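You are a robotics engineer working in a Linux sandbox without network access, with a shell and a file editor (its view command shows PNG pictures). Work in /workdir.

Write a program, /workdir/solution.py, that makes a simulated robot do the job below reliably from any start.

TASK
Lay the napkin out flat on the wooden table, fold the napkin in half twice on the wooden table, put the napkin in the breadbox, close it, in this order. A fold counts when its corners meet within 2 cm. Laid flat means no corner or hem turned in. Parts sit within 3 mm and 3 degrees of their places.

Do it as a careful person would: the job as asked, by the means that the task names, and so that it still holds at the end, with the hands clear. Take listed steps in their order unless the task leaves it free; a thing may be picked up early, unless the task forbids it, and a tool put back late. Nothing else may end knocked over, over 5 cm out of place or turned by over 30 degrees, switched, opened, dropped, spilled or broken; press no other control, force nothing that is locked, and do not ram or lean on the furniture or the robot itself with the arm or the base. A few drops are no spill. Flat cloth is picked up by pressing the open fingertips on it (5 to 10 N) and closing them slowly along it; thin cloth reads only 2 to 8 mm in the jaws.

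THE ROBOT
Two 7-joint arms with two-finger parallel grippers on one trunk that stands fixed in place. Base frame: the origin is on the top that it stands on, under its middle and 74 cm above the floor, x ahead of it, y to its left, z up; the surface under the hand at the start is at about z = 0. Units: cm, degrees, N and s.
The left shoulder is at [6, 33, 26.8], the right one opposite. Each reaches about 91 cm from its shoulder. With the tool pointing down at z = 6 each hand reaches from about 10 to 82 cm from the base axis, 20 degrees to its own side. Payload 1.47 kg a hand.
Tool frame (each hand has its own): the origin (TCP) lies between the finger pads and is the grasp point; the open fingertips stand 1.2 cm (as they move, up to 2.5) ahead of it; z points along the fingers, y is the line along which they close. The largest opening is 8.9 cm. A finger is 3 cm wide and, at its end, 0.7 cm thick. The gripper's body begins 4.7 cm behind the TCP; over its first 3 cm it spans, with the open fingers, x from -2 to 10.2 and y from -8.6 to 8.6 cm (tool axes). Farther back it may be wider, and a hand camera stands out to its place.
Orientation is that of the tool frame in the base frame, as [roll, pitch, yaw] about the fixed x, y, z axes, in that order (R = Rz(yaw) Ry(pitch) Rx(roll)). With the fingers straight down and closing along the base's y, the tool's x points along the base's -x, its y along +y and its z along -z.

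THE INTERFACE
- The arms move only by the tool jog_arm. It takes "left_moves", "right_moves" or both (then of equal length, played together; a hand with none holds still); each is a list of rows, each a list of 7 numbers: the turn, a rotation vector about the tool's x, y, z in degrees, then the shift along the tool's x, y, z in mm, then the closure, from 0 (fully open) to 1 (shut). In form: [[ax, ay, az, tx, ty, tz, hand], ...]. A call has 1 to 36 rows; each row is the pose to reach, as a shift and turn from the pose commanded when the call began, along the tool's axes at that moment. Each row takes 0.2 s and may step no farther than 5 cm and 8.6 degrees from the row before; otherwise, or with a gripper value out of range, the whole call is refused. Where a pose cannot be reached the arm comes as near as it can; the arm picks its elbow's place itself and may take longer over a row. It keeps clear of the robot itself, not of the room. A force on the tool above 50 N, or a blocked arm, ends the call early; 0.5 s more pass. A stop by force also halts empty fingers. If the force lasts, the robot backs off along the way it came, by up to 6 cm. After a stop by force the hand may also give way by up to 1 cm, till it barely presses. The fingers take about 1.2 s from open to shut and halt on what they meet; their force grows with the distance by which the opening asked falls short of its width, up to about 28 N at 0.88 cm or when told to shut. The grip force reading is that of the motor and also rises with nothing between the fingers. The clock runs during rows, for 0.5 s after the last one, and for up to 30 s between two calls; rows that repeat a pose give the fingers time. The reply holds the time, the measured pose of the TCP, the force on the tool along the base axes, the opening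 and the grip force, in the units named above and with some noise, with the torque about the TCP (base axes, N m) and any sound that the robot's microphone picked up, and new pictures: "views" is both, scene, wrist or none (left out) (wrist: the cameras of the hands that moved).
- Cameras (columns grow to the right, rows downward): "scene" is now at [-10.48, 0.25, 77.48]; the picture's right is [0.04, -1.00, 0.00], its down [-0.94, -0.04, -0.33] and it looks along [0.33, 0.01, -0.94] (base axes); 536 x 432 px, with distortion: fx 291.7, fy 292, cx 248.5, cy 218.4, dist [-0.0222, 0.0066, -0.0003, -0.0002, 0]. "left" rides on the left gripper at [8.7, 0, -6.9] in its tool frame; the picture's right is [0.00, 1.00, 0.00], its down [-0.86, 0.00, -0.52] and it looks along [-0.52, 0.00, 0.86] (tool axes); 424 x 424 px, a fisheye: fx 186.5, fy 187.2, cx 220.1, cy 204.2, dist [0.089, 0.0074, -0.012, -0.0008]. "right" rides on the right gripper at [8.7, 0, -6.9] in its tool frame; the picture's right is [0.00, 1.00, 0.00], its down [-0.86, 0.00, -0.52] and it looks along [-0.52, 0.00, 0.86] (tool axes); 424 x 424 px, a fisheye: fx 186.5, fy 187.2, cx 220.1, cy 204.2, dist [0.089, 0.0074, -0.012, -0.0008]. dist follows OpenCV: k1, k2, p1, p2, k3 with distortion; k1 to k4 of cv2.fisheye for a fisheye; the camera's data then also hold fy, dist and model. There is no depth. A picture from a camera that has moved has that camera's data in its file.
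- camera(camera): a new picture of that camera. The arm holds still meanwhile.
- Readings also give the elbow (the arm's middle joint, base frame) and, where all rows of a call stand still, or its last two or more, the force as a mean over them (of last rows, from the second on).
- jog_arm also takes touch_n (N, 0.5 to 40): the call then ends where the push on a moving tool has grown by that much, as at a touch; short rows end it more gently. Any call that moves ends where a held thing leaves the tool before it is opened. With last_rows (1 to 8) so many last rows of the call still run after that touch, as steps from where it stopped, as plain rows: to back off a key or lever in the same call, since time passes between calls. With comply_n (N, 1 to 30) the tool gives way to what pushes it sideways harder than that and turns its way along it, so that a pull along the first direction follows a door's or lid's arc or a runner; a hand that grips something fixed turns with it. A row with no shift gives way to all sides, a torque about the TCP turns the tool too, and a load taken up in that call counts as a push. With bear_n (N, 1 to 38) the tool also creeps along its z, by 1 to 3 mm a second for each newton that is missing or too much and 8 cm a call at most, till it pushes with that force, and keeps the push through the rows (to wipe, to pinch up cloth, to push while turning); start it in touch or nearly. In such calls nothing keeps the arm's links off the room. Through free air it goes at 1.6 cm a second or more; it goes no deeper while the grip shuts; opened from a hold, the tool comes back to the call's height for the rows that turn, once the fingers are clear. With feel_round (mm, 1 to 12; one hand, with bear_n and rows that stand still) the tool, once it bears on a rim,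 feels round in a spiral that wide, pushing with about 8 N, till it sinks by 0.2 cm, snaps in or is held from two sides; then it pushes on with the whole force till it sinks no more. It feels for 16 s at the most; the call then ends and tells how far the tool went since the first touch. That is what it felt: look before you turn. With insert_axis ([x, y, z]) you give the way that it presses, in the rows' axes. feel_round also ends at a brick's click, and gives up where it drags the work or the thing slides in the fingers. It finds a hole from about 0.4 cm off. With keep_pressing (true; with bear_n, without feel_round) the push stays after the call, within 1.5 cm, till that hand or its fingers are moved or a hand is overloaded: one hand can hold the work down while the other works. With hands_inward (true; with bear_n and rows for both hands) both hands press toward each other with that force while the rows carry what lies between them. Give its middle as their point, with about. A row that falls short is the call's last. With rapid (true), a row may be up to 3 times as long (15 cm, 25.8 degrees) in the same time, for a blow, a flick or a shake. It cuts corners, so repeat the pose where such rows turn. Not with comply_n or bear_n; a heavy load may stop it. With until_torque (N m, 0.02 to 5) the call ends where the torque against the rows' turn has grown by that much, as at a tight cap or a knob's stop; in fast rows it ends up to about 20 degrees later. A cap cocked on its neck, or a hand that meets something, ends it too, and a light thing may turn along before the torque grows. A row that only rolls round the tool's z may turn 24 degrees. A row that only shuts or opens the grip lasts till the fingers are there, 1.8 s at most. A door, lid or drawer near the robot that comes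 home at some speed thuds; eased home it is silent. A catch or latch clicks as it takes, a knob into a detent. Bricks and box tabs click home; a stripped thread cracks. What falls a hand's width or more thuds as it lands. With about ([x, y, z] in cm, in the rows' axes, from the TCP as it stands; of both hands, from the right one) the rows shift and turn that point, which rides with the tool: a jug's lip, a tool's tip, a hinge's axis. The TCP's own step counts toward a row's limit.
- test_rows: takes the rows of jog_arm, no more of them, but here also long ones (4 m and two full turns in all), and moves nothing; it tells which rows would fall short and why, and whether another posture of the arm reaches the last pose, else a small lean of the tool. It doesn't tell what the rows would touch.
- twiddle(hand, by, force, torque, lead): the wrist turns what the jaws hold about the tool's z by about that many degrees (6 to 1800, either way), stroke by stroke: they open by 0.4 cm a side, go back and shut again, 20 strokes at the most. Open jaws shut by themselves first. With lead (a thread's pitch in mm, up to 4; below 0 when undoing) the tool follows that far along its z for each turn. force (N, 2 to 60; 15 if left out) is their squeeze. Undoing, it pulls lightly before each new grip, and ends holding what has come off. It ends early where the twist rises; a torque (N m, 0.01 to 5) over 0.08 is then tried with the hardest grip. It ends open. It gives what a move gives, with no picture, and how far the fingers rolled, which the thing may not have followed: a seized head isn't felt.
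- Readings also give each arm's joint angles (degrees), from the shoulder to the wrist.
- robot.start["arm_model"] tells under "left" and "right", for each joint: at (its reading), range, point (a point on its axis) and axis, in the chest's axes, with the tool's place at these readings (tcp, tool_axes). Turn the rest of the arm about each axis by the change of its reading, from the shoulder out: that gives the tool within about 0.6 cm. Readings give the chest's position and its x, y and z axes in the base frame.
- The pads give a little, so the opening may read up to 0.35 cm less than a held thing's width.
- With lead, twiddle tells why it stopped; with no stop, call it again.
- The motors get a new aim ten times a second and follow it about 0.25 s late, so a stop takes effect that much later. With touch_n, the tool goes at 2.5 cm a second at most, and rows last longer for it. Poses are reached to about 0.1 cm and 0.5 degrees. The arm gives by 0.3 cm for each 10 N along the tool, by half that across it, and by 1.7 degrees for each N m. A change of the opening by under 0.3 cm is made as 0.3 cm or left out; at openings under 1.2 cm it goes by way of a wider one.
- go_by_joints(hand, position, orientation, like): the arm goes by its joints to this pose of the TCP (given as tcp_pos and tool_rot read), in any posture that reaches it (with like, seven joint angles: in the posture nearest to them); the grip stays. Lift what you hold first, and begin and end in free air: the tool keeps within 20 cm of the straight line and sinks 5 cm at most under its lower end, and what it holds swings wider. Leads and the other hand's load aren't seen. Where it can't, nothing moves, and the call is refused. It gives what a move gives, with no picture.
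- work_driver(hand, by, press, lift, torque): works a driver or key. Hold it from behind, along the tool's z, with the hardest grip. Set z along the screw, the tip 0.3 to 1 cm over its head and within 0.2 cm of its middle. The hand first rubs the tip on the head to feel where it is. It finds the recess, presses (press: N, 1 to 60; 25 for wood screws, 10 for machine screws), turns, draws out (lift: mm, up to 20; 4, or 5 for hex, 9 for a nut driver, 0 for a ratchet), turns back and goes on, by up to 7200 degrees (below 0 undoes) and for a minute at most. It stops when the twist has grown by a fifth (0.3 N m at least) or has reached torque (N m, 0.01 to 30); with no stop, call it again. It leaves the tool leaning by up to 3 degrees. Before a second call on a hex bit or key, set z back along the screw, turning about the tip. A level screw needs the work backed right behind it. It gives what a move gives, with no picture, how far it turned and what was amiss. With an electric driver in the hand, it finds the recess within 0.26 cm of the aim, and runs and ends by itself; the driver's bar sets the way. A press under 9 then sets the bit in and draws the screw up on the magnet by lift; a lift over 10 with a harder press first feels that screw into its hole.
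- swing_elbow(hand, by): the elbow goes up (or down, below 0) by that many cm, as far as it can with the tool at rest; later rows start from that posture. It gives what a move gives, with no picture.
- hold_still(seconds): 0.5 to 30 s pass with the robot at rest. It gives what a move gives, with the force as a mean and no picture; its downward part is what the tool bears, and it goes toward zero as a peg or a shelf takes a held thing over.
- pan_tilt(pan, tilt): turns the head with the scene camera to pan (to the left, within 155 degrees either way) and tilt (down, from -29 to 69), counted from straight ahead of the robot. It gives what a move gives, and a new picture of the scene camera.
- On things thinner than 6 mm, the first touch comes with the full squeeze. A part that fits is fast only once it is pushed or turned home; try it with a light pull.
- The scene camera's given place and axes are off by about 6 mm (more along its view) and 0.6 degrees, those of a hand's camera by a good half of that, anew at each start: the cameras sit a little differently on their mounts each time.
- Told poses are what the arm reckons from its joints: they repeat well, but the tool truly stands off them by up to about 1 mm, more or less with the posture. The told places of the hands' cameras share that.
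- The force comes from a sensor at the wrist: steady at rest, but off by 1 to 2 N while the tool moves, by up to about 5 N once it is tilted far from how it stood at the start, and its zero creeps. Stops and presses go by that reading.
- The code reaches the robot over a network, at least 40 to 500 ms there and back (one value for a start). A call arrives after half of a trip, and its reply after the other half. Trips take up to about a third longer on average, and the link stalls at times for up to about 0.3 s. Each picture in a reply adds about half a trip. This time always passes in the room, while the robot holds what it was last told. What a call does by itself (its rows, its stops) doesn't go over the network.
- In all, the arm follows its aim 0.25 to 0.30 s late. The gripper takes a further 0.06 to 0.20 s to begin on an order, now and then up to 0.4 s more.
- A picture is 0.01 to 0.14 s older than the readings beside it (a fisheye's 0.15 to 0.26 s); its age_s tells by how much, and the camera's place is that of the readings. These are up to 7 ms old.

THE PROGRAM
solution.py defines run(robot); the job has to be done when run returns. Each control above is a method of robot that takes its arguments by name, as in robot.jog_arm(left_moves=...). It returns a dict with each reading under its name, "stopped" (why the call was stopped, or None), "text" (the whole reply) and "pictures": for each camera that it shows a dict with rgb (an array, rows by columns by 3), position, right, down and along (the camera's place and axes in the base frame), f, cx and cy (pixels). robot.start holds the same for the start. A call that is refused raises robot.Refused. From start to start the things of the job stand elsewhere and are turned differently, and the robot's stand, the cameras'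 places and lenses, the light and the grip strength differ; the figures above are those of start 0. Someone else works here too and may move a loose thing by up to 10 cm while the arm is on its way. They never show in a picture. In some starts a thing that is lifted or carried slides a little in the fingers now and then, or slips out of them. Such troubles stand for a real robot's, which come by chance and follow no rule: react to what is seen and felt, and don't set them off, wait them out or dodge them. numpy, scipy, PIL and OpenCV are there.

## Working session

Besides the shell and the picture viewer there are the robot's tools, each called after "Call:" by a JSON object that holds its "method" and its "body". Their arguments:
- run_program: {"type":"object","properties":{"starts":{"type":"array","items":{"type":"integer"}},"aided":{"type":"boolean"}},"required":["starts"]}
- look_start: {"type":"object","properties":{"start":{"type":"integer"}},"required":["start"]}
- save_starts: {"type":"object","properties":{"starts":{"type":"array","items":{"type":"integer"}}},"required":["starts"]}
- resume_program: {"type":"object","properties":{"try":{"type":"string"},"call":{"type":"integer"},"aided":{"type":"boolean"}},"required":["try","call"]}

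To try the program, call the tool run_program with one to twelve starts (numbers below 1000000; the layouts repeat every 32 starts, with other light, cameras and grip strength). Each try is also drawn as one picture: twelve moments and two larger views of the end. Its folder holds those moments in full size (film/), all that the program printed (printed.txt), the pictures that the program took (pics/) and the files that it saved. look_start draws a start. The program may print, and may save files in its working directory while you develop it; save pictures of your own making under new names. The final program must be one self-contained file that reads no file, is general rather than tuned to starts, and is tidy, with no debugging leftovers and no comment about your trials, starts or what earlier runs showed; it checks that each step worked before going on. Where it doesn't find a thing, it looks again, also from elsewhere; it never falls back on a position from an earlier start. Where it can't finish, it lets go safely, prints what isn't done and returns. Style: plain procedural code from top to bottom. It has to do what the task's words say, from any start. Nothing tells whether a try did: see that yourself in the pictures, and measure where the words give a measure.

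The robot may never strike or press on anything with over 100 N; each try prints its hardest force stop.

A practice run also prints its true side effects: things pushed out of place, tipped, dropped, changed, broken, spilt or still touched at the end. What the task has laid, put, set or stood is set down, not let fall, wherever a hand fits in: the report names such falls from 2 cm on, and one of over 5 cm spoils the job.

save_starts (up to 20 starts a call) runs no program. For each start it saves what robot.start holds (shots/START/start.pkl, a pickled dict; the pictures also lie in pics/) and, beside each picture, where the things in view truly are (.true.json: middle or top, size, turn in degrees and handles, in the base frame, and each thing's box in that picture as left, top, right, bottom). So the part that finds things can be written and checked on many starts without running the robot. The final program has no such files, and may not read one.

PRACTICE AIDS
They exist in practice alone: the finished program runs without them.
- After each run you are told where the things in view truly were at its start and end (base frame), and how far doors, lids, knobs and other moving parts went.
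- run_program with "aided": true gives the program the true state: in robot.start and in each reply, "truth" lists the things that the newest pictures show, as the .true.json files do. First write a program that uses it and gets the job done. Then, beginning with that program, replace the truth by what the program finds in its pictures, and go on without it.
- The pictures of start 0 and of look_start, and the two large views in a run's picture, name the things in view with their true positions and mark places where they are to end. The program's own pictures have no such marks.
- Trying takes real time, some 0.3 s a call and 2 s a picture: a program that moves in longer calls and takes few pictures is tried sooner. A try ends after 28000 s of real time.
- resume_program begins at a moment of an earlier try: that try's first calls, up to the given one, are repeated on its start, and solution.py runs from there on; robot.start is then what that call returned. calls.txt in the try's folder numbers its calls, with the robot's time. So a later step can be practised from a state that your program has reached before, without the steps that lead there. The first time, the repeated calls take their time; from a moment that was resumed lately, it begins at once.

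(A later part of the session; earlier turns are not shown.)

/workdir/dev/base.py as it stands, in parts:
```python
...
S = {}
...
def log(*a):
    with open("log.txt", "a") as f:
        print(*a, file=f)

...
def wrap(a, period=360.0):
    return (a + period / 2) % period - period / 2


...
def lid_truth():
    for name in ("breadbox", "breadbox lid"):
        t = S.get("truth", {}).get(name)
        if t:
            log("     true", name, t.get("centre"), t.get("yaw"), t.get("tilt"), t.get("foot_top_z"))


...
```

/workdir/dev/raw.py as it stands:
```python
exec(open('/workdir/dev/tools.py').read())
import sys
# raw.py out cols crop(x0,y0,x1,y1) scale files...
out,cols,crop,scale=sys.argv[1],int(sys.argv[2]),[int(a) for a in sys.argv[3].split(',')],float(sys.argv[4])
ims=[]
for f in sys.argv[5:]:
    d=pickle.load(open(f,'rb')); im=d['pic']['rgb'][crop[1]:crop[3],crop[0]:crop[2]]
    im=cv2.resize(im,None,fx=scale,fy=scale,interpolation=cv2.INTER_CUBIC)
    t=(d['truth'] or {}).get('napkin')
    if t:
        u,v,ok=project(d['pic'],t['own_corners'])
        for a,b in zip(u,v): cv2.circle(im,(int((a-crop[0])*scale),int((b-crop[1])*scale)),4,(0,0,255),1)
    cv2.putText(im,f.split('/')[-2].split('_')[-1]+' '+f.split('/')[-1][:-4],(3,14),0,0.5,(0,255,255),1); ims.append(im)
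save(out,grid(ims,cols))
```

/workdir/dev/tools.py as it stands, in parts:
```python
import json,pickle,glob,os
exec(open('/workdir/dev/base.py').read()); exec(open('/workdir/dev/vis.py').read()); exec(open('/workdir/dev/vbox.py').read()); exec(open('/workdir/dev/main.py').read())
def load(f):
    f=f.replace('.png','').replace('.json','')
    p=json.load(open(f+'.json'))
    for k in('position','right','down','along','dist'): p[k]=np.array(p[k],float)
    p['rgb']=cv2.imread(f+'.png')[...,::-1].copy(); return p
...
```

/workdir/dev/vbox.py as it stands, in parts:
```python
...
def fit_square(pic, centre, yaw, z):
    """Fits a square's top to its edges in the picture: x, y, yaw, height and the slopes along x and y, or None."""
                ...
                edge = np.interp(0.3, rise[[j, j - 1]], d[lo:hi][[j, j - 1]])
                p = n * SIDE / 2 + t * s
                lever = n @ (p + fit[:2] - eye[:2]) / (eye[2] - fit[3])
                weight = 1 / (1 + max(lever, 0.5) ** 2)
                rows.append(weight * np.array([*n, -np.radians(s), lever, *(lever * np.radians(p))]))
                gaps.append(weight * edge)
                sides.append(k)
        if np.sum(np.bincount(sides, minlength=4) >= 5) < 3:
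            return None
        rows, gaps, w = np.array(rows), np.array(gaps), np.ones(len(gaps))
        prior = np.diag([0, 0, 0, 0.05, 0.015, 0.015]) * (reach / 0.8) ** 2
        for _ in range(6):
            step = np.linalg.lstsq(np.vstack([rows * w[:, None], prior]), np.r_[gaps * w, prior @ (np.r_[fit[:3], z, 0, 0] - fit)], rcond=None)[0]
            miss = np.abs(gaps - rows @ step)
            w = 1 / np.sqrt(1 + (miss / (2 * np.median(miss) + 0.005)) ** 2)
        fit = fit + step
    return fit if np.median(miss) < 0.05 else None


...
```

View /tmp/a.png

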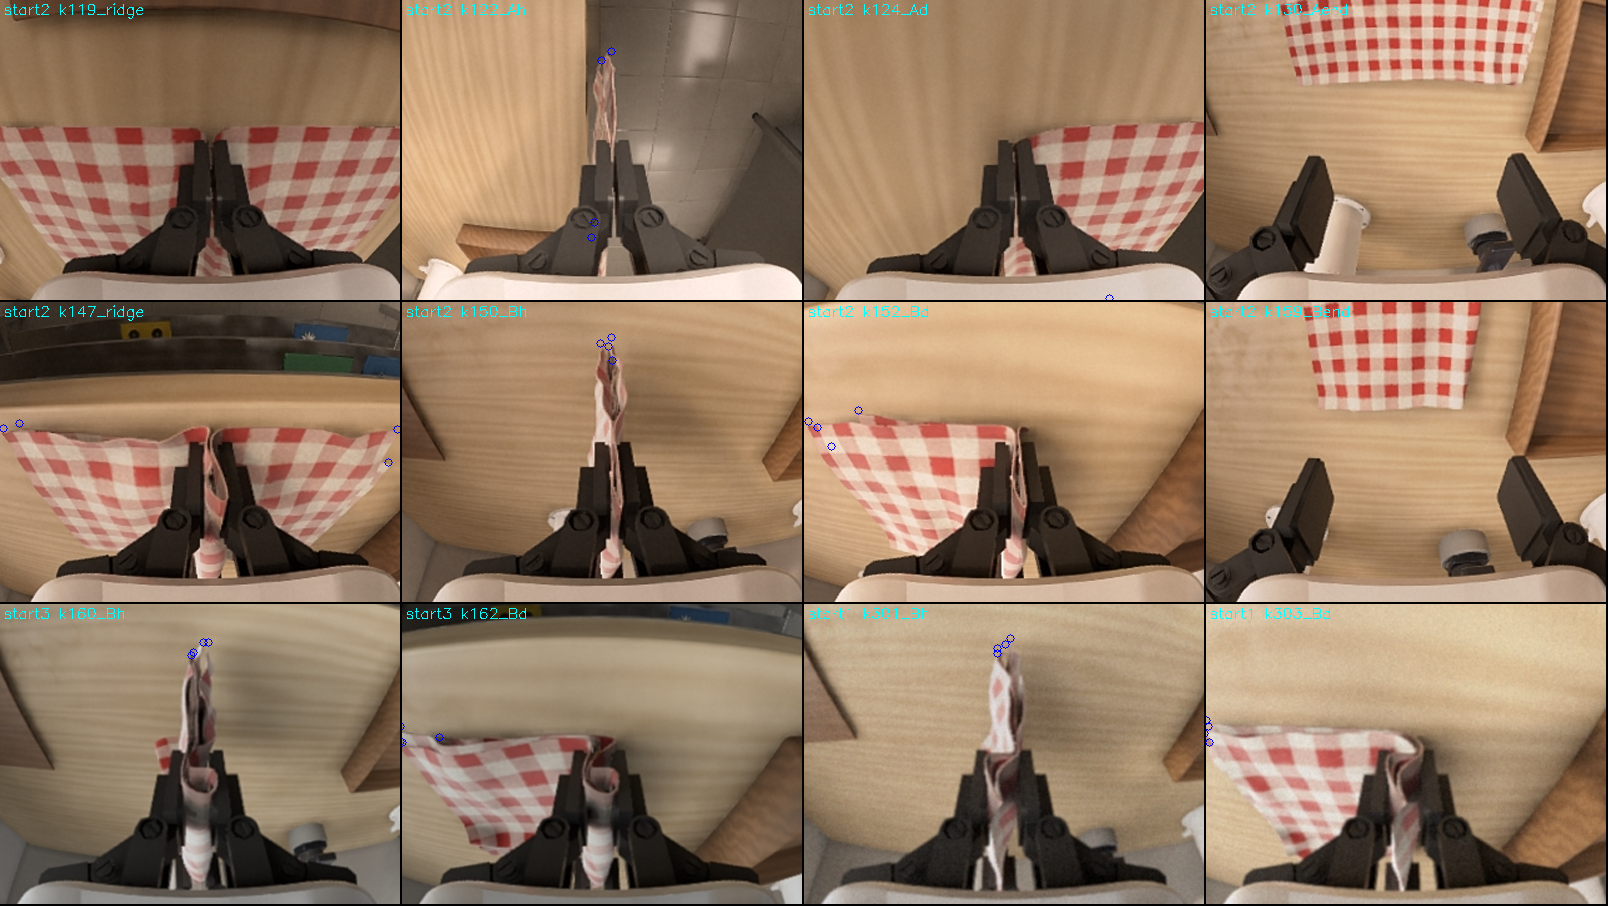

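```bash
cd /workdir/runs; for s in 1 2 3 7 9 10; do grep -A3 -E "^\[Aend" 051_start$s/log.txt | grep -E "napkin|rect" | cut -c1-170; done; cd ..; cat dev/topv.py | head -20; python dev/topv.py /tmp/a.png 3 21 2.4 runs/051_start{1,2,3,7,9,10}/k*_Aend.pkl
```

```text
     napkin [[58.3, 35.7, 0.1], [56.6, 36.3, 0.1], [58.4, 1.8, 0.1], [58.6, 1.1, 0.1]] 0.5 1.5 apart [ 0.7  1.8 33.9 34.5 34.6 35.3]
   rect {45: [58.3, 36.3], 135: [41.2, 35.5], -135: [41.8, 1.2], -45: [58.9, 1.3]} yaw 1 sides [17.1 34.3 17.1 35. ] short [0.5 1.2 0.4 0.6] area 590 dent 0.8
     napkin [[50.9, -0.1, 0.2], [53.9, 1.3, 0.1], [53.3, 35.2, 0.3], [53.3, 33.9, 0.1]] 0.51 1.8 apart [ 1.3  3.3 32.6 33.9 34.1 35.4]
   rect {45: [53.5, 35.3], 135: [36.4, 35.2], -135: [36.4, 0.8], -45: [53.4, 0.4]} yaw 0 sides [17.1 34.3 17.  34.9] short [ 0.8 -0.1  0.5  1. ] area 585 dent 1.0
     napkin [[53.4, 6.7, 0.2], [53.1, 7.0, 0.3], [52.8, 41.3, 0.3], [52.2, 41.0, 0.1]] 0.49 1.5 apart [ 0.4  0.7 34.  34.3 34.3 34.6]
   rect {45: [52.8, 41.0], 135: [36.5, 40.8], -135: [36.4, 6.4], -45: [53.1, 6.6]} yaw 0 sides [16.3 34.4 16.8 34.4] short [ 0.4  0.7 -0.3  0.5] area 570 dent 0.5
     napkin [[58.2, 35.0, 0.4], [57.9, 1.2, 1.7], [57.9, 0.6, 0.4], [57.8, 34.9, 0.1]] 0.5 1.7 apart [ 0.5  1.4 33.7 33.8 34.3 34.4]
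   rect {45: [58.3, 35.1], 135: [41.2, 34.8], -135: [41.4, 1.0], -45: [58.4, 0.8]} yaw 0 sides [17.1 33.8 17.  34.3] short [ 0.5  0.1 -0.3  0.4] area 576 dent 1.0
     napkin [[58.0, 30.7, 0.1], [56.9, -3.8, 0.1], [57.8, -3.2, 0.1], [58.6, 30.5, 0.1]] 0.5 1.3 apart [ 0.6  1.1 33.7 33.9 34.3 34.5]
   rect {45: [58.4, 30.7], 135: [41.3, 31.2], -135: [40.9, -3.2], -45: [57.9, -3.7]} yaw -1 sides [17.1 34.4 17.1 34.4] short [ 0.4 -0.2  0.6  1. ] area 586 dent 0.6
     napkin [[58.7, 0.3, 1.0], [58.8, 34.6, 0.1], [57.4, 35.1, 0.1], [57.6, 2.2, 1.0]] 0.5 1.5 apart [ 1.5  2.2 32.4 32.9 34.3 34.8]
   rect {45: [58.8, 35.0], 135: [41.7, 34.8], -135: [41.8, 0.6], -45: [58.8, 0.6]} yaw 0 sides [17.1 34.2 17.  34.4] short [ 0.4  0.1 -0.1  0.1] area 588 dent 0.4
exec(open('/workdir/dev/tools.py').read())
import sys
# topv.py out cols half scale files
cols,half,sc=int(sys.argv[2]),float(sys.argv[3]),float(sys.argv[4]); ims=[]
for f in sys.argv[5:]:
    d=pickle.load(open(f,'rb')); S.update(d.get('S',{})); v=top_view(d['pic'],0.3); m=cloth_mask(v); o=outline(m); c=(o.max(0)+o.min(0))/2
    k=d['truth']['napkin']['own_corners']
    a=to_px(c+half).astype(int); n=int(2*half/RES)
    im=cv2.resize(np.clip(v['rgb'],0,255).astype(np.uint8)[a[1]:a[1]+n,a[0]:a[0]+n],None,fx=sc,fy=sc,interpolation=cv2.INTER_CUBIC)
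    px=lambda p:tuple(((to_px(p)-a+0.5)*sc-0.5).round().astype(int).tolist())
    for i in range(4): cv2.putText(im,str(i),px(k[i][:2]),0,0.5,(0,0,255),2); cv2.circle(im,px(k[i][:2]),2,(0,0,255),-1)
    cv2.putText(im,f.split('/')[-2].split('_')[-1]+' '+f.split('/')[-1][:-4],(3,14),0,0.5,(0,255,255),1)
    ims.append(im)
save(sys.argv[1],grid(ims,cols))
```

View /tmp/a.png

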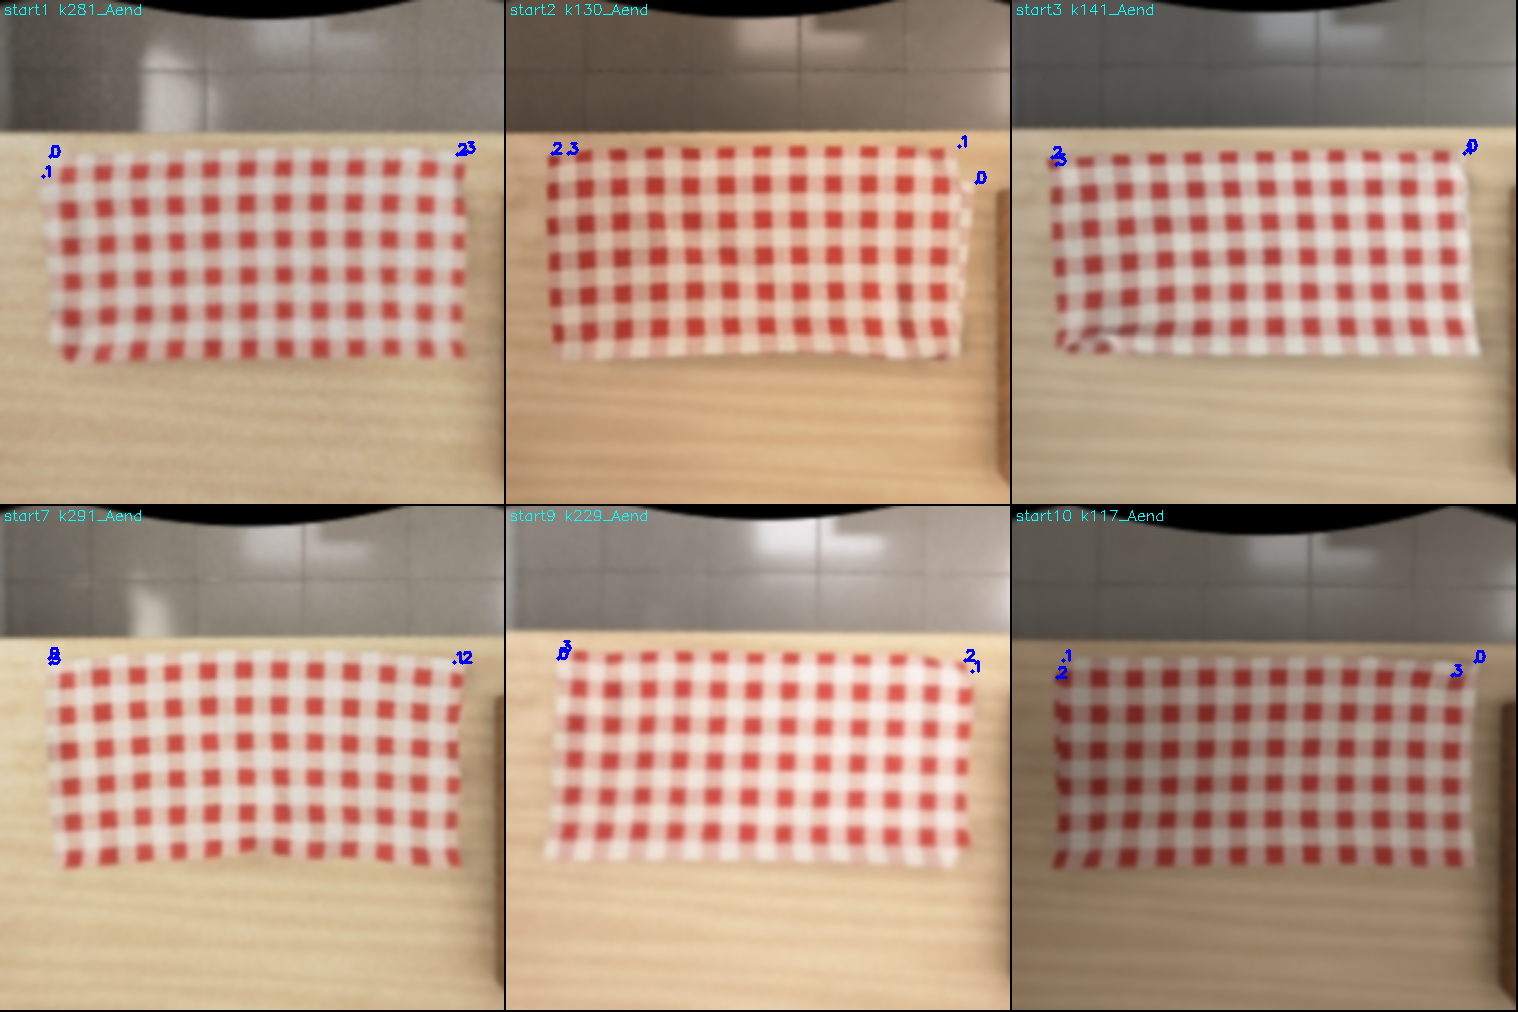

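```bash
cd /workdir/runs; for s in 1 2 3 7 9 10; do grep -A3 -E "^\[Bend" 051_start$s/log.txt | grep -E "napkin|rect" | cut -c1-170; done; cd ..; python dev/topv.py /tmp/a.png 3 12 4 runs/051_start{1,2,3,7,9,10}/k*_Bend.pkl
```

```text
     napkin [[52.2, 20.5, 0.5], [50.8, 21.4, 0.4], [51.7, 21.3, 0.6], [52.3, 21.0, 0.1]] 0.26 2.0 apart [0.6 0.8 0.9 0.9 1.6 1.7]
   rect {45: [52.2, 21.6], 135: [34.6, 21.2], -135: [34.8, 4.2], -45: [52.2, 4.0]} yaw 0 sides [17.6 17.  17.4 17.6] short [0.6 0.6 0.4 0.3] area 301 dent 0.6
     napkin [[46.3, 21.3, 0.1], [49.5, 17.6, 0.1], [48.5, 22.1, 0.3], [48.1, 21.6, 0.1]] 0.27 2.0 apart [0.7 1.8 2.3 4.2 4.6 4.9]
   rect {45: [48.8, 22.3], 135: [30.8, 22.1], -135: [31.4, 4.4], -45: [49.0, 4.2]} yaw 0 sides [18.  17.7 17.6 18.1] short [1.  0.  0.2 0.2] area 316 dent 0.6
     napkin [[50.2, 26.8, 0.1], [49.4, 24.0, 0.1], [49.0, 27.4, 0.2], [48.8, 27.4, 0.2]] 0.25 2.3 apart [0.2 1.3 1.5 2.9 3.4 3.5]
   rect {45: [50.0, 27.4], 135: [33.3, 27.0], -135: [33.9, 9.5], -45: [50.5, 10.0]} yaw 1 sides [16.8 17.6 16.6 17.4] short [0.4 0.3 0.1 0.2] area 293 dent 0.4
     napkin [[52.8, 21.1, 1.0], [52.1, 21.2, 0.1], [50.9, 22.6, 0.1], [52.5, 21.2, 0.5]] 0.26 1.9 apart [0.6 0.6 1.1 1.8 2.2 2.6]
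   rect {45: [52.5, 22.5], 135: [34.8, 21.7], -135: [35.7, 4.3], -45: [52.9, 4.8]} yaw 2 sides [17.7 17.4 17.3 17.7] short [ 0.8  0.2 -0.2  0.1] area 306 dent 0.9
     napkin [[52.9, 15.7, 0.1], [51.7, 16.1, 0.1], [52.3, 15.0, 0.1], [53.1, 15.4, 0.1]] 0.26 1.5 apart [0.4 0.9 0.9 1.3 1.3 1.6]
   rect {45: [52.9, 15.9], 135: [35.8, 17.0], -135: [34.7, -0.3], -45: [51.8, -1.4]} yaw -3 sides [17.2 17.4 17.1 17.4] short [ 0.4 -0.  -0.1  0.2] area 299 dent 0.3
     napkin [[53.2, 21.3, 0.5], [52.6, 20.6, 0.7], [51.1, 21.8, 0.3], [52.6, 21.8, 0.2]] 0.26 1.9 apart [0.8 0.9 1.3 1.5 2.  2.2]
   rect {45: [53.3, 22.0], 135: [35.3, 22.9], -135: [34.9, 5.5], -45: [52.2, 4.6]} yaw -3 sides [18.  17.5 17.3 17.5] short [0.4 0.7 0.2 0.1] area 307 dent 0.7
```

View /tmp/a.png

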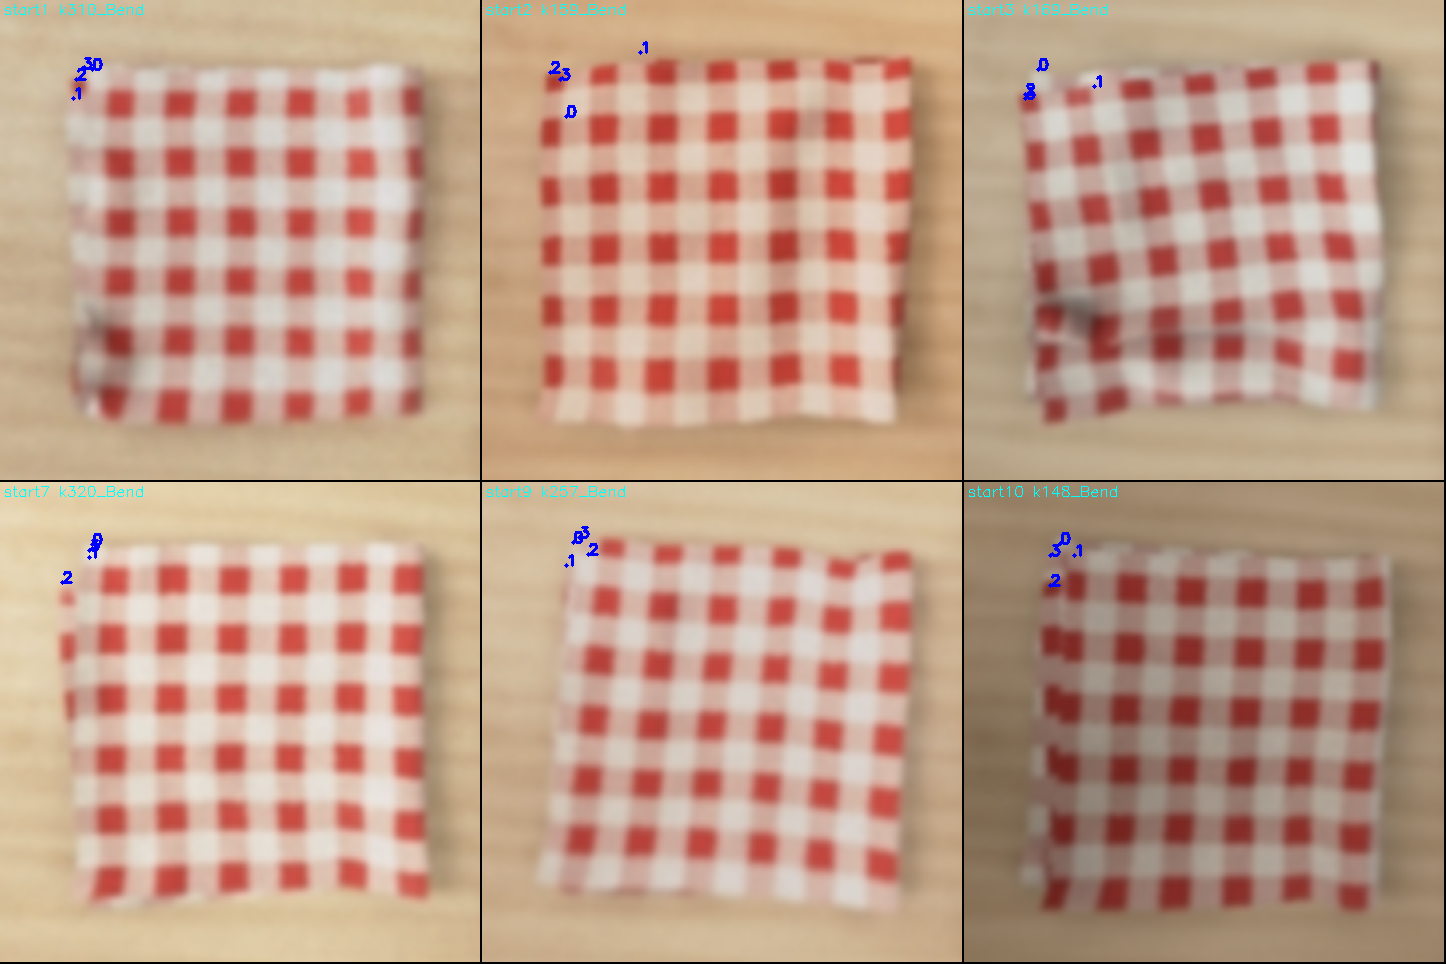

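```bash
cd /workdir/runs; for s in 9 28; do echo "== $s"; grep -nE "measure|true bread|MOVED|TROUBLE|held |sunk|seat|CLOSED|table|GAVE" 051_start$s/log.txt | tail -32 | cut -c1-150 | awk '!/true breadbox \[/ || !seen[$0]++' | sed -E 's/^[0-9]+: +//' | uniq | head -26; done; echo == 7;  grep -nE "MOVED|STOPPED: stopped.*force|table|true breadbox \[|== C|GAVE|CLOSED" 051_start7/log.txt | cut -c1-260 | head -14
```

```text
== 9
true breadbox [43.3, -19.1, 2.5] 90.0 0 [0.0, 5.0]
true breadbox lid [43.2, -19.1, 6.5] 90.0 0 [4.4, 8.6]
measure lid 0.7 0.48 [ 43.1 -18.9  -1. ] None
true breadbox [43.3, -19.1, 2.5] 90.0 0 [0.0, 5.0]
true breadbox lid [43.2, -19.1, 6.5] 90.0 0 [4.4, 8.6]
measure lid 0.7 0.44 [ 43.2 -18.9   0. ] [ 43.13 -18.99  -0.37   5.49   0.07   0.86]
true breadbox [43.3, -19.1, 2.5] 90.0 0 [0.0, 5.0]
true breadbox lid [43.2, -19.1, 6.5] 90.0 0 [4.4, 8.6]
measure lid 0.7 0.47 [ 43.1 -18.8  -1. ] None
true breadbox [43.3, -19.1, 2.5] 90.0 0 [0.0, 5.0]
true breadbox lid [43.2, -19.1, 6.5] 90.0 0 [4.4, 8.6]
measure lid 0.7 0.47 [ 43.1 -18.9  -1. ] None
true breadbox [43.3, -19.1, 2.5] 90.0 0 [0.0, 5.0]
true breadbox lid [43.2, -19.1, 6.5] 90.0 0 [4.4, 8.6]
TROUBLE: the lid can't be made out
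measure lid 0.71 0.47 [ 43.1 -18.9  -1. ] None
true breadbox [43.3, -19.1, 2.5] 90.0 0 [0.0, 5.0]
true breadbox lid [43.2, -19.1, 6.5] 90.0 0 [4.4, 8.6]
measure lid 0.7 0.47 [ 43.1 -18.9  -1. ] None
true breadbox [43.3, -19.1, 2.5] 90.0 0 [0.0, 5.0]
true breadbox lid [43.2, -19.1, 6.5] 90.0 0 [4.4, 8.6]
measure lid 0.69 0.44 [ 43.2 -18.9   0. ] [ 43.13 -18.98  -0.44   5.49   0.12   0.5 ]
true breadbox [43.3, -19.1, 2.5] 90.0 0 [0.0, 5.0]
true breadbox lid [43.2, -19.1, 6.5] 90.0 0 [4.4, 8.6]
measure lid 0.71 0.47 [ 43.1 -18.9  -1. ] None
true breadbox [43.3, -19.1, 2.5] 90.0 0 [0.0, 5.0]
== 28
TROUBLE: the napkin was lost or a hand was stopped
STOPPED: stopped in row 4 (left hand): the arm was blocked (upper arm on something outside); the commanded pose is now the measured one ('left'
STOPPED: stopped in row 18 (right hand): the held thing left the tool; the commanded pose is now the measured one ('left', array([  45.,   37.,
TROUBLE: the napkin was lost or a hand was stopped
STOPPED: stopped in row 16 (right hand): the held thing left the tool; the commanded pose is now the measured one ('left', array([  40.,   36.,
TROUBLE: the napkin was lost or a hand was stopped
GAVE UP: the napkin would not lie flat 
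measure box 0 0.56 [ 43.2 -14.    0. ] [ 43.19 -13.85   0.04   4.93  -0.5    0.44]
true breadbox [43.3, -14.0, 2.5] 90.0 0 [0.0, 5.0]
true breadbox lid [46.2, 59.4, 2.1] 178.0 0 [0.0, 4.2]
measure lid 0.83 0.57 [46.1 59.5 -2. ] [46.09 59.64 -1.86  1.3   0.07  0.54]
true breadbox [43.3, -14.0, 2.5] 90.0 0 [0.0, 5.0]
true breadbox lid [46.2, 59.4, 2.1] 178.0 0 [0.0, 4.2]
STOPPED: stopped in row 21 (left hand): the held thing left the tool; the commanded pose is now the measured one ('left', array([43.,  8., 10.,
TROUBLE: the napkin was lost or a hand was stopped
measure lid 0.25 0.21 [42.8 -0.8  4. ] None
true breadbox [43.3, -14.0, 2.5] 90.0 0 [0.0, 5.0]
true breadbox lid [43.2, 12.7, 2.1] 179.0 0 [0.0, 4.3]
measure lid 0.25 0.21 [42.6 -1.   3. ] None
true breadbox [43.3, -14.0, 2.5] 90.0 0 [0.0, 5.0]
true breadbox lid [43.2, 12.7, 2.1] 179.0 0 [0.0, 4.3]
measure lid 0.55 0.23 [42.7 11.7  0. ] None
true breadbox [43.3, -14.0, 2.5] 90.0 0 [0.0, 5.0]
true breadbox lid [43.2, 12.7, 2.1] 179.0 0 [0.0, 4.3]
measure lid 0.23 0.2 [42.4 11.2 -1. ] None
true breadbox [43.3, -14.0, 2.5] 90.0 0 [0.0, 5.0]
== 7
7:  table [ 43.2 -13.8   0. ] [45.  66.2  0. ] 59.184968492220726
8:     true breadbox [43.3, -14.0, 2.5] 90.0 0 [0.0, 5.0]
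324:  == Cp call 328 w 0.81 0.29 k0 [52.5 21.2  0.9] rel0 [[-0.7, 0.1, -0.8], [-1.9, 1.5, -0.8], [-0.3, 0.1, -0.5]] top 1.5 max 2.5
325:  == Cl call 330 w 0.16 0.29 k0 [51.8 20.1  0.9] rel0 [[-0.8, 0.1, -0.8], [-2.0, 1.5, -0.8], [-0.4, 0.1, -0.5]] top 4.5 max 2.6
326:  == Cr call 332 w 0.16 0.29 k0 [51.4  9.5  0.9] rel0 [[-0.8, 0.1, -0.8], [-2.0, 1.5, -0.8], [-0.4, 0.0, -0.5]] top 7.5 max 2.6
327:   STOPPED: stopped in row 12 (left hand): the force on the tool passed its limit at 51 N (the readings are from after the stop); the commanded pose is now the measured one ('left', array([ 50., -22.,   7.,  -0.,   7.,  17.]), [26.6, 16.22, 40.2], [35.9, 5
331:   GAVE UP: the napkin was lost or a hand was stopped 
333:     true breadbox [39.1, -28.8, 2.5] 57.0 0 [0.0, 5.0]
336:     true breadbox [39.1, -28.8, 2.5] 57.0 0 [0.0, 5.0]
339:     true breadbox [39.1, -28.8, 2.5] 57.0 0 [0.0, 5.0]
344:     true breadbox [39.1, -28.8, 2.5] 57.0 0 [0.0, 5.0]
347:     true breadbox [39.1, -28.8, 2.5] 57.0 0 [0.0, 5.0]
350:     true breadbox [39.1, -28.8, 2.5] 57.0 0 [0.0, 5.0]
353:     true breadbox [39.1, -28.8, 2.5] 57.0 0 [0.0, 5.0]
```

```bash
cd /workdir/runs; cat > /tmp/mv.py <<'E'
import pickle,glob,numpy as np,sys
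for s in [1,2,3,4,5,6,7,9,10,11,17,28]:
    last={}
    for f in sorted(glob.glob(f'{sys.argv[1]}_start{s}/k*.pkl')):
        d=pickle.load(open(f,'rb')); t=d['truth'] or {}
        for n in t:
            if n=='napkin' or 'centre' not in t[n]: continue
            c=np.array(t[n]['centre'][:2])
            if n in last and np.linalg.norm(c-last[n][0])>1.5 and not (n.endswith('lid') and ('held' in f or 'held' in last[n][1])): print(s,n,last[n][0],last[n][1].split('/')[-1],'->',c,t[n].get('yaw'),f.split('/')[-1],d['hands']['left'][:3].round(),d['hands']['right'][:3].round())
            last[n]=(c,f)
E
python /tmp/mv.py 051; sed -n 324,330p 051_start7/log.txt | cut -c1-420 | tail -4; cd ..; python dev/raw.py /tmp/a.png 3 0,0,424,424 1 runs/051_start7/k3{20_Bend,30_Cl,32_Cr}.pkl
```

```text
2 breadbox lid [39.3 58. ] k028_lid.pkl -> [39.3 66.8] 90.0 k037_u-2.pkl [37. 19. 27.] [ 32. -24.  20.]
2 breadbox [ 38.3 -14.1] k233_lid.pkl -> [ 38.1 -37.6] 90.0 k238_held.pkl [ 38. -14.  10.] [ 29. -50.  22.]
3 breadbox lid [39.3 63. ] k025_lid.pkl -> [39.3 66.6] 90.0 k034_u-2.pkl [37. 23. 27.] [ 32. -24.  20.]
4 breadbox lid [41.4 55.1] k012_lid.pkl -> [41.4 67.1] -176.0 k022_u-3.pkl [11. 64. 22.] [ 32. -24.  20.]
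5 breadbox lid [41.5 59.4] k026_lid.pkl -> [41.5 66.3] 0.0 k035_u-2.pkl [37. 13. 27.] [ 32. -24.  20.]
6 breadbox lid [41.1 60.1] k012_lid.pkl -> [41.1 67.2] 87.0 k022_u-3.pkl [11. 64. 22.] [ 32. -24.  20.]
6 breadbox lid [38.4 -9. ] k321_lid.pkl -> [38.6 17.5] 90.0 k330_box.pkl [34. -9. 19.] [ 29. -50.  22.]
7 breadbox [ 43.1 -15.3] k332_Cr.pkl -> [ 39.1 -28.8] 57.0 k344_box.pkl [ 39. -14.  19.] [ 29. -50.  22.]
9 breadbox lid [44.3 53. ] k026_lid.pkl -> [44.3 59. ] 90.0 k035_u-2.pkl [37. 13. 27.] [ 32. -24.  20.]
28 breadbox lid [46.2 50.1] k012_lid.pkl -> [46.2 59.4] 178.0 k022_u-3.pkl [20. 61. 22.] [ 32. -24.  20.]
28 breadbox lid [46.2 59.4] k308_lid.pkl -> [43.2 12.7] 179.0 k316_lid.pkl [39.  8. 18.] [ 29. -50.  22.]
   STOPPED: stopped in row 12 (left hand): the force on the tool passed its limit at 51 N (the readings are from after the stop); the commanded pose is now the measured one ('left', array([ 50., -22.,   7.,  -0.,   7.,  17.]), [26.6, 16.22, 40.2], [35.9, 53.5, 17.6, 68.2, 2.8, 52.1, 43.9]) ('right', array([ 37., -22.,   4., 180.,  -2.,  11.]), [10.4, -31.1, 56.21], [32.8, -0.9, -8.6, 153.9, -21.7, 31.9, -136.8])
[lost] call=333 t=725.9 real=2152
     left [ 50.4 -22.1   7.3  -0.2   6.5  16.7] force=[-2.3, 4.0, 1.9] moment=[0.05, 0.12, 0.09] grip_width=0.31 elbow=[26.6, 16.22, 40.2]
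     right [ 37.2 -21.6   4.2 179.9  -1.8  11.4] force=[2.6, 0.5, 2.4] moment=[-0.17, -0.2, -0.01] grip_width=0.29 elbow=[10.4, -31.1, 56.21]
```

View /tmp/a.png

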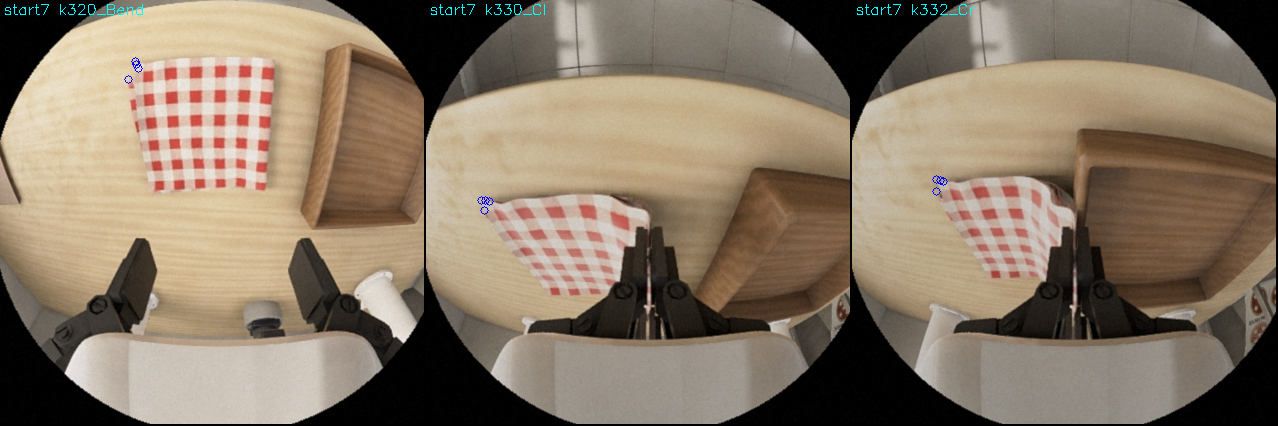

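```bash
cd /workdir/runs; for s in 1 2 3 7 9 10; do awk '/spots/{f=1} f&&/servo|== true/{print} /== Bp/{f=0}' 051_start$s/log.txt | sed -E 's/amp.*//; s/along \[[^]]*\]//; s/ +/ /g' | tr '\n' '|' ; echo; done; cd ..; python - <<'E'
exec(open('/workdir/dev/tools.py').read())
import glob
for s,pat in ((9,'lid'),(28,'lid')):
    print([f.split('/')[-1] for f in sorted(glob.glob(f'runs/051_start{s}/k*_{pat}.pkl'))])
E
```

```text
 servo moved [-1.22 1.12] | servo moved [-1. 1.19] | == true hover w 8.57 8.64 off [-0.36 0.4 ] across [ 15.6 16.4 -15.6 -16.3]| servo moved [-5.02 4.51] | servo moved [-5.62 4.29] | == true pinched w 1.33 0.41 off [-0.5 0.19] across [ 11.9 12.6 -12.3 -12.8]|
 servo moved [-1.47 0.88] | servo moved [-1.53 1.02] | == true hover w 8.64 8.64 off [-1.01 0.19] across [-16.7 -15.5 15.9 14.7]| servo moved [-5.2 4.69] | servo moved [-4.94 5.31] | == true pinched w 0.73 0.24 off [-0.95 0.22] across [-12.8 -11.6 12.1 10.9]|
 servo moved [-1.11 0.97] | servo moved [-1.69 1.26] | == true hover w 8.59 8.59 off [0.14 0.49] across [-15.9 -15.6 16.5 16.1]| servo moved [-4.79 4.44] | servo moved [-5.51 4.89] | == true pinched w 1.22 1.25 off [0.08 0.33] across [-12.5 -12.1 12.8 12.7]|
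 servo moved [-1.23 0.95] | servo moved [-0.91 1.11] | == true hover w 8.55 8.61 off [-0.04 -0.34] across [ 15.6 -15.6 -16.2 15.6]| servo moved [-4.78 4.13] | servo moved [-5.35 4.96] | == true pinched w 1.25 0.23 off [-0.17 -0.67] across [ 12. -12.4 -13.4 12. ]|
 servo moved [-1.28 1.12] | servo moved [-1.23 0.95] | == true hover w 8.61 8.61 off [-0.14 0.07] across [ 15.8 -16. -15.4 15.6]| servo moved [-5.55 5.2 ] | servo moved [-4.96 4.95] | == true pinched w 0.4 0.43 off [-0.33 -0.07] across [ 11.6 -12.2 -11.3 11.2]|
 servo moved [-1.05 0.98] | servo moved [-1.24 0.98] | == true hover w 8.58 8.64 off [-0.4 0.99] across [-16.4 15.5 16.3 -14.4]| servo moved [-5.38 4.83] | servo moved [-4.91 4.63] | == true pinched w 0.32 1.25 off [-0.66 0.67] across [-12.6 11.3 12.4 -11. ]|
['k026_lid.pkl', 'k325_lid.pkl', 'k336_lid.pkl', 'k338_lid.pkl', 'k340_lid.pkl', 'k342_lid.pkl', 'k344_lid.pkl', 'k346_lid.pkl', 'k348_lid.pkl', 'k350_lid.pkl', 'k352_lid.pkl', 'k354_lid.pkl']
['k012_lid.pkl', 'k308_lid.pkl', 'k316_lid.pkl', 'k318_lid.pkl', 'k320_lid.pkl', 'k322_lid.pkl', 'k324_lid.pkl']
```

```bash
cd /workdir; cat > /tmp/lf.py <<'E'
exec(open('/workdir/dev/tools.py').read())
import glob,inspect,re
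src=open('/workdir/dev/vbox.py').read()
src=src.replace("    return fit if np.median(miss) < 0.05 else None","    DBG.update(miss=np.median(miss),n=np.bincount(sides,minlength=4),per=[np.median(miss[np.array(sides)==k]).round(2) if k in sides else None for k in range(4)])\n    return fit")
src=src.replace("            return None\n        rows, gaps, w","            DBG.update(miss=-1,n=np.bincount(sides,minlength=4),per=reach)\n            return None\n        rows, gaps, w")
DBG={}
exec(src)
for f in sys.argv[1:]:
    d=pickle.load(open(f,'rb')); S.update(d['S']); name='breadbox' if 'box' in f else 'breadbox lid'; t=d['truth'][name]
    z=5 if 'box' in f else t['foot_top_z'][0]+1.2
    fit=fit_square(d['pic'],np.array(t['centre'][:2])+0.1,wrap(t['yaw'],90),z)
    print(f[9:],None if fit is None else (fit-[*t['centre'][:2],wrap(t['yaw'],90),z,0,0]).round(2),round(z,1),DBG['miss'].__round__(3),DBG['n'],np.array(DBG['per']))
E
python /tmp/lf.py runs/051_start*/k[1-9]*_{lid,box}.pkl 2>&1 | awk 'NR<70' | cut -c1-150; python dev/raw.py /tmp/a.png 3 0,0,424,424 1.1 runs/051_start9/k336_lid.pkl runs/051_start28/k3{16,22}_lid.pkl
```

```text
Traceback (most recent call last):
  File "/tmp/lf.py", line 8, in <module>
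    for f in sys.argv[1:]:
             ^^^
NameError: name 'sys' is not defined. Did you forget to import 'sys'?
```

View /tmp/a.png

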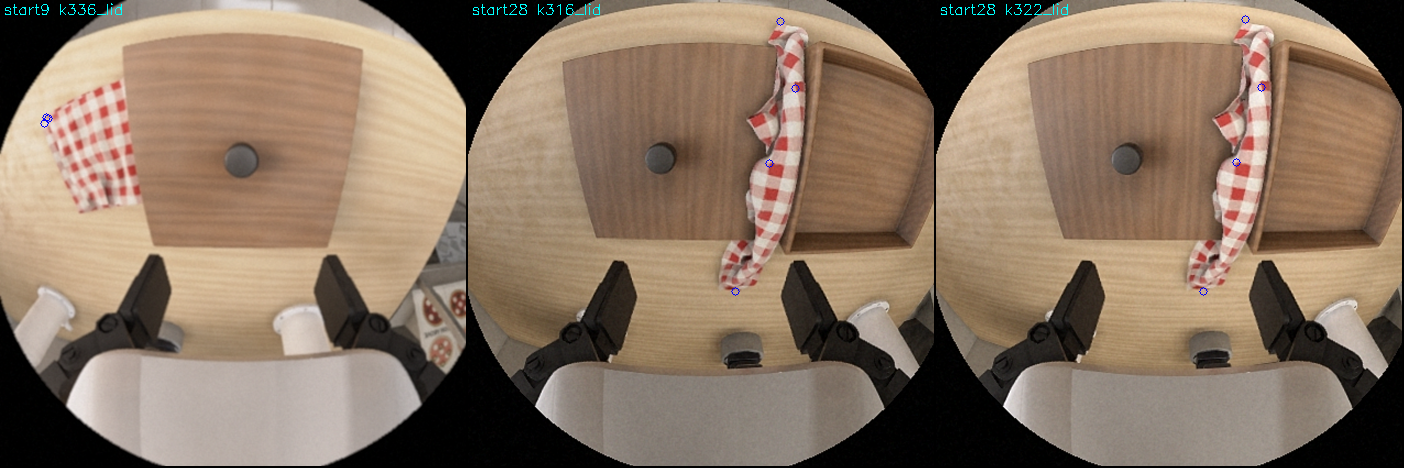

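```bash
cd /workdir; sed -i 's/^import glob,inspect,re/import glob,inspect,re,sys/' /tmp/lf.py; for s in 1 2 3 4 5 6 10 11; do python /tmp/lf.py $(ls runs/051_start$s/k[1-9]*_{box,held}.pkl | head -4) 2>&1 | cut -c1-72 | sed 's/start//; s/.pkl//'; done; cd runs; for s in 1 3 4 5 6 10 11; do echo -n "$s: "; grep -A1 -E "^\[(touch|wiggled)|sunk" 051_start$s/log.txt | grep -E "left|sunk" | sed -E 's/ +left \[[^]]*\] //; s/grip_w.*//; s/ +/ /g' | head -3 | tr '\n' '|'; echo; done
```

```text
1/k346_box [-0.   -0.   -0.42  0.01  0.07  0.06] 5 0.014 [22 22
1/k353_held [-0.1   0.16 -0.16  0.2   0.31 -1.06] 6.7 0.006 [16
1/k355_held [-0.09  0.14 -0.08  0.2   0.24 -0.93] 6.7 0.005 [17
1/k357_held [-0.07  0.08 -0.59  0.2   0.26 -0.72] 6.7 0.006 [17
2/k209_box [ 0.01  0.04 -0.05 -0.09 -0.35  0.54] 5 0.013 [22 21
2/k216_held [-0.06  0.04 -0.45  0.03  0.03  0.22] 6.3 0.004 [16
2/k218_held [-0.04  0.06  0.09  0.05  0.05  0.02] 6.3 0.005 [16
2/k220_held [-0.04  0.05  0.07  0.05  0.07 -0.08] 6.3 0.003 [16
3/k222_box [ 0.03  0.09  0.03 -0.08 -0.22  0.44] 5 0.012 [22 21
3/k229_held [-0.15  0.23 -0.33  0.25 -0.28 -0.65] 6.9 0.003 [16
3/k231_held [-0.13  0.18  0.17  0.23 -0.34 -0.66] 6.9 0.003 [15
4/k291_box [ 0.17 -0.01 -0.15 -0.01  0.08  0.32] 5 0.01 [22 22 
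4/k298_held [ 0.1   0.11  0.49  0.21  0.43 -0.62] 7.1 0.004 [16
4/k300_held [ 0.09  0.13  0.    0.14  0.46 -0.54] 7.2 0.004 [16
5/k346_box [ 0.04 -0.13 -0.21 -0.03  0.08  0.23] 5 0.014 [22 22
5/k353_held [ 0.06 -0.11 -0.49  0.16 -0.23 -0.41] 6.9 0.004 [17
5/k355_held [ 0.02 -0.06  0.04  0.14 -0.22 -0.27] 6.9 0.005 [16
6/k302_box [ 0.13 -0.06 -0.18 -0.08 -0.88  0.36] 5 0.017 [22 22
6/k309_held [ 0.04  0.05 -0.4   0.26  0.31 -0.43] 6.9 0.004 [13
6/k311_held [ 0.01 -0.06 -0.13  0.36  0.58  0.15] 6.9 0.006 [13
6/k313_held [ 0.07  0.05 -0.44  0.3   0.24 -0.56] 6.9 0.006 [13
10/k170_box [ 0.19  0.06 -0.6   0.05  0.06  0.39] 5 0.008 [22 2
10/k177_held [ 0.12  0.17 -0.76  0.26  0.38  0.32] 6.4 0.004 [1
10/k179_held [ 0.14  0.18 -0.27  0.23  0.35  0.36] 6.4 0.004 [1
10/k187_box [ 0.06  0.2  -0.14  0.22  2.02  0.67] 5 0.043 [22 2
11/k237_box [ 0.12  0.06 -0.3  -0.04 -0.22  0.39] 5 0.014 [22 2
11/k244_held [ 0.05  0.2  -0.07  0.1  -0.08 -0.41] 6.9 0.005 [1
11/k246_held [-0.02  0.21 -0.24  0.11 -0.02 -0.56] 6.9 0.006 [1
11/k248_held [-0.01  0.19 -0.26  0.11 -0.   -0.56] 6.9 0.004 [1
1: force=[-0.2, -0.1, -1.3] moment=[0.09, 0.04, 0.07] |force=[-0.8, -0.4, 1.5] moment=[-0.17, 0.16, -0.07] | sunk -0.16|
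3: force=[0.7, -0.1, -2.3] moment=[0.11, 0.1, 0.0] |force=[0.2, -0.3, 0.5] moment=[0.15, 0.08, 0.05] | sunk -0.67|
4: force=[0.4, -0.4, -2.0] moment=[-0.05, 0.04, -0.03] |force=[0.2, -0.2, -0.8] moment=[-0.36, 0.07, 0.0] | sunk -0.66|
5: force=[0.2, 0.1, -2.3] moment=[-0.05, -0.01, 0.02] |force=[0.4, -0.9, -1.1] moment=[-0.22, 0.08, 0.03] | sunk -0.62|
6: force=[-0.6, 0.5, -2.4] moment=[-0.03, 0.03, 0.11] |force=[-0.1, -1.1, -0.1] moment=[0.22, -0.03, 0.01] | sunk -0.62|
10: force=[0.3, -0.1, -2.0] moment=[-0.07, 0.06, 0.0] |force=[0.2, -1.1, -1.2] moment=[0.03, -0.01, -0.03] | sunk -0.27|
11: force=[-0.2, -0.4, -3.0] moment=[0.06, -0.04, 0.0] |force=[-0.1, -2.2, 1.5] moment=[0.25, -0.05, -0.03] | sunk -0.61|
```

```bash
cd /workdir/runs; cat > /tmp/dg.py <<'E'
import re,ast,numpy as np,glob
def unit(d): return np.array([np.cos(np.radians(d)),np.sin(np.radians(d))])
for f in sorted(glob.glob('051_start*/log.txt')):
    L=open(f).read().split('\n')
    for i,l in enumerate(L):
        if l.startswith('   close'):
            m=re.match(r'\s+napkin (\[\[.*?\]\]) ([\d.]+) ([\d.]+)',L[i+1]); K=np.array(ast.literal_eval(m.group(1)))
            c=K[:,:2].mean(0); K=np.array([K[np.argmax((K[:,:2]-c)@unit(a))] for a in (45,135,-135,-45)])
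            nxt=[x for x in L[i+2:i+12] if x.startswith(('->','FLAT'))]
            print(f[9:11],l[l.index('flaws')+6:],'| true',np.linalg.norm(K[:,:2]-np.roll(K[:,:2],-1,0),axis=1).round(1),np.linalg.norm(K[:2,:2]-K[2:,:2],axis=1).round(1),K[:,2],nxt[0][:9] if nxt else '')
E
python /tmp/dg.py
```

```text
1/ [0.43 0.75 0.08 0.76] sides [31.9 33.4 33.6 34.2] diag [45.95 46.64] | true [33.2 33.2 33.4 33.7] [47.2 47.2] [0.  1.3 1.4 0.1] -> open [
1/ [1.01 0.22 0.2  0.31] sides [33.7 33.8 34.5 33.8] diag [47.79 46.59] | true [33.6 33.3 34.2 34. ] [48.3 47.3] [0.6 1.4 0.1 0.1] -> open [
1/ [0.46 0.81 0.26 0.13] sides [34.  32.8 33.9 34.1] diag [47.   47.08] | true [33.4 31.2 33.8 34.2] [46.4 47.3] [1.3 0.1 0.2 0.6] -> open [
1/ [ 0.57  0.09 -0.05  0.22] sides [33.1 34.2 33.6 34.1] diag [47.16 47.46] | true [34.  33.6 33.7 34.4] [48. 48.] [0.1 0.2 1.1 0.1] FLAT
10 [0.56 0.19 0.14 0.92] sides [34.  33.8 33.4 33.7] diag [46.6  47.24] | true [33.8 32.5 32.9 34.4] [45.7 48.7] [0.1 0.1 0.1 0.1] FLAT
11 [0.25 0.18 0.52 0.33] sides [34.2 33.7 32.7 34.4] diag [47.17 47.1 ] | true [34.2 34.  33.  33.7] [47.8 47.7] [0.1 0.8 0.1 0.2] -> open [
17 [1.68 0.75 0.42 0.24] sides [33.7 33.9 33.6 33.5] diag [47.16 45.96] | true [32.5 32.4 34.3 33.5] [48.  45.8] [0.2 0.1 0.1 0.1] -> open [
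2/ [0.4  0.8  0.04 0.11] sides [33.9 33.5 33.1 34. ] diag [46.69 47.37] | true [34.1 33.8 33.5 34. ] [47.7 48. ] [0.2 0.1 0.2 0.1] FLAT
28 [0.26 0.29 0.24 0.59] sides [33.2 33.1 33.1 33.8] diag [46.27 46.69] | true [33.6 31.1 32.6 34.3] [45.7 47.4] [0.1 0.1 0.1 0.1] -> open [
28 [2.01 0.27 0.32 0.51] sides [32.3 32.4 34.2 34.2] diag [47.22 43.75] | true [29.2 31.2 34.3 34.3] [47.8 43. ] [0.1 1.2 0.1 0.1] -> open [
3/ [-0.04  0.27  0.54  0.68] sides [34.  34.1 32.3 33.7] diag [46.2  47.16] | true [34.4 34.1 31.8 33.8] [46.9 47.9] [0.2 0.1 0.1 0.1] -> square
3/ [-0.05  0.3   0.44  0.23] sides [34.  34.1 33.5 33.9] diag [47.74 47.07] | true [34.4 34.1 34.  33.9] [48.7 47.7] [0.2 0.1 0.1 0.1] FLAT
5/ [1.   0.29 0.69 1.56] sides [31.9 34.1 34.3 34.5] diag [47.04 45.25] | true [28.8 31.1 32.8 34.2] [46.2 43.4] [0.2 0.1 0.1 0.8] -> open [
5/ [ 1.54  0.37  0.36 -0.21] sides [34.3 33.9 34.2 34.4] diag [48.36 46.91] | true [32.9 33.1 34.2 34.2] [48.7 46.3] [0.1 0.1 0.1 0.3] -> open [
6/ [-0.    0.19  0.44  2.03] sides [33.8 34.  33.8 33.6] diag [46.75 47.36] | true [34.3 33.1 32.8 33.7] [46.5 48.2] [0.4 0.1 0.1 0.1] -> open [
7/ [0.24 2.99 0.33 0.52] sides [33.3 33.9 33.9 33.8] diag [45.85 46.81] | true [32.3 33.7 34.3 32.6] [46.4 47.6] [2.  0.5 0.1 0.1] -> open [
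7/ [0.45 0.29 2.77 0.61] sides [34.  33.6 33.6 34. ] diag [46.69 45.79] | true [34.2 33.2 32.1 33. ] [47.3 46.4] [0.4 0.1 0.1 2. ] -> open [
7/ [0.38 0.47 0.83 0.  ] sides [34.2 33.8 33.4 34.1] diag [47.49 46.67] | true [34.5 34.  32.8 33.7] [48.1 47.4] [0.3 0.1 0.1 1.5] -> square
7/ [ 0.43  0.33  0.75 -0.04] sides [34.2 34.  33.6 34.2] diag [47.65 47.  ] | true [34.5 34.1 33.4 33.9] [48.3 47.8] [0.4 0.1 0.1 1.4] FLAT
9/ [ 0.08  1.07  0.36 -0.03] sides [33.1 33.6 33.6 34. ] diag [46.98 46.73] | true [33.4 33.8 34.3 33.7] [47.8 47.8] [0.5 0.2 0.1 0.1] -> open [
9/ [0.58 0.17 0.81 0.32] sides [33.  33.2 34.1 34. ] diag [47.35 45.72] | true [31.7 34.1 34.1 33.7] [48.1 46.4] [0.1 0.1 0.1 0.5] -> square
9/ [0.03 0.2  0.63 0.18] sides [33.5 33.5 34.1 34.1] diag [47.19 47.42] | true [33.8 33.9 34.2 33.9] [47.9 48.2] [0.1 0.4 0.1 0.5] FLAT
```

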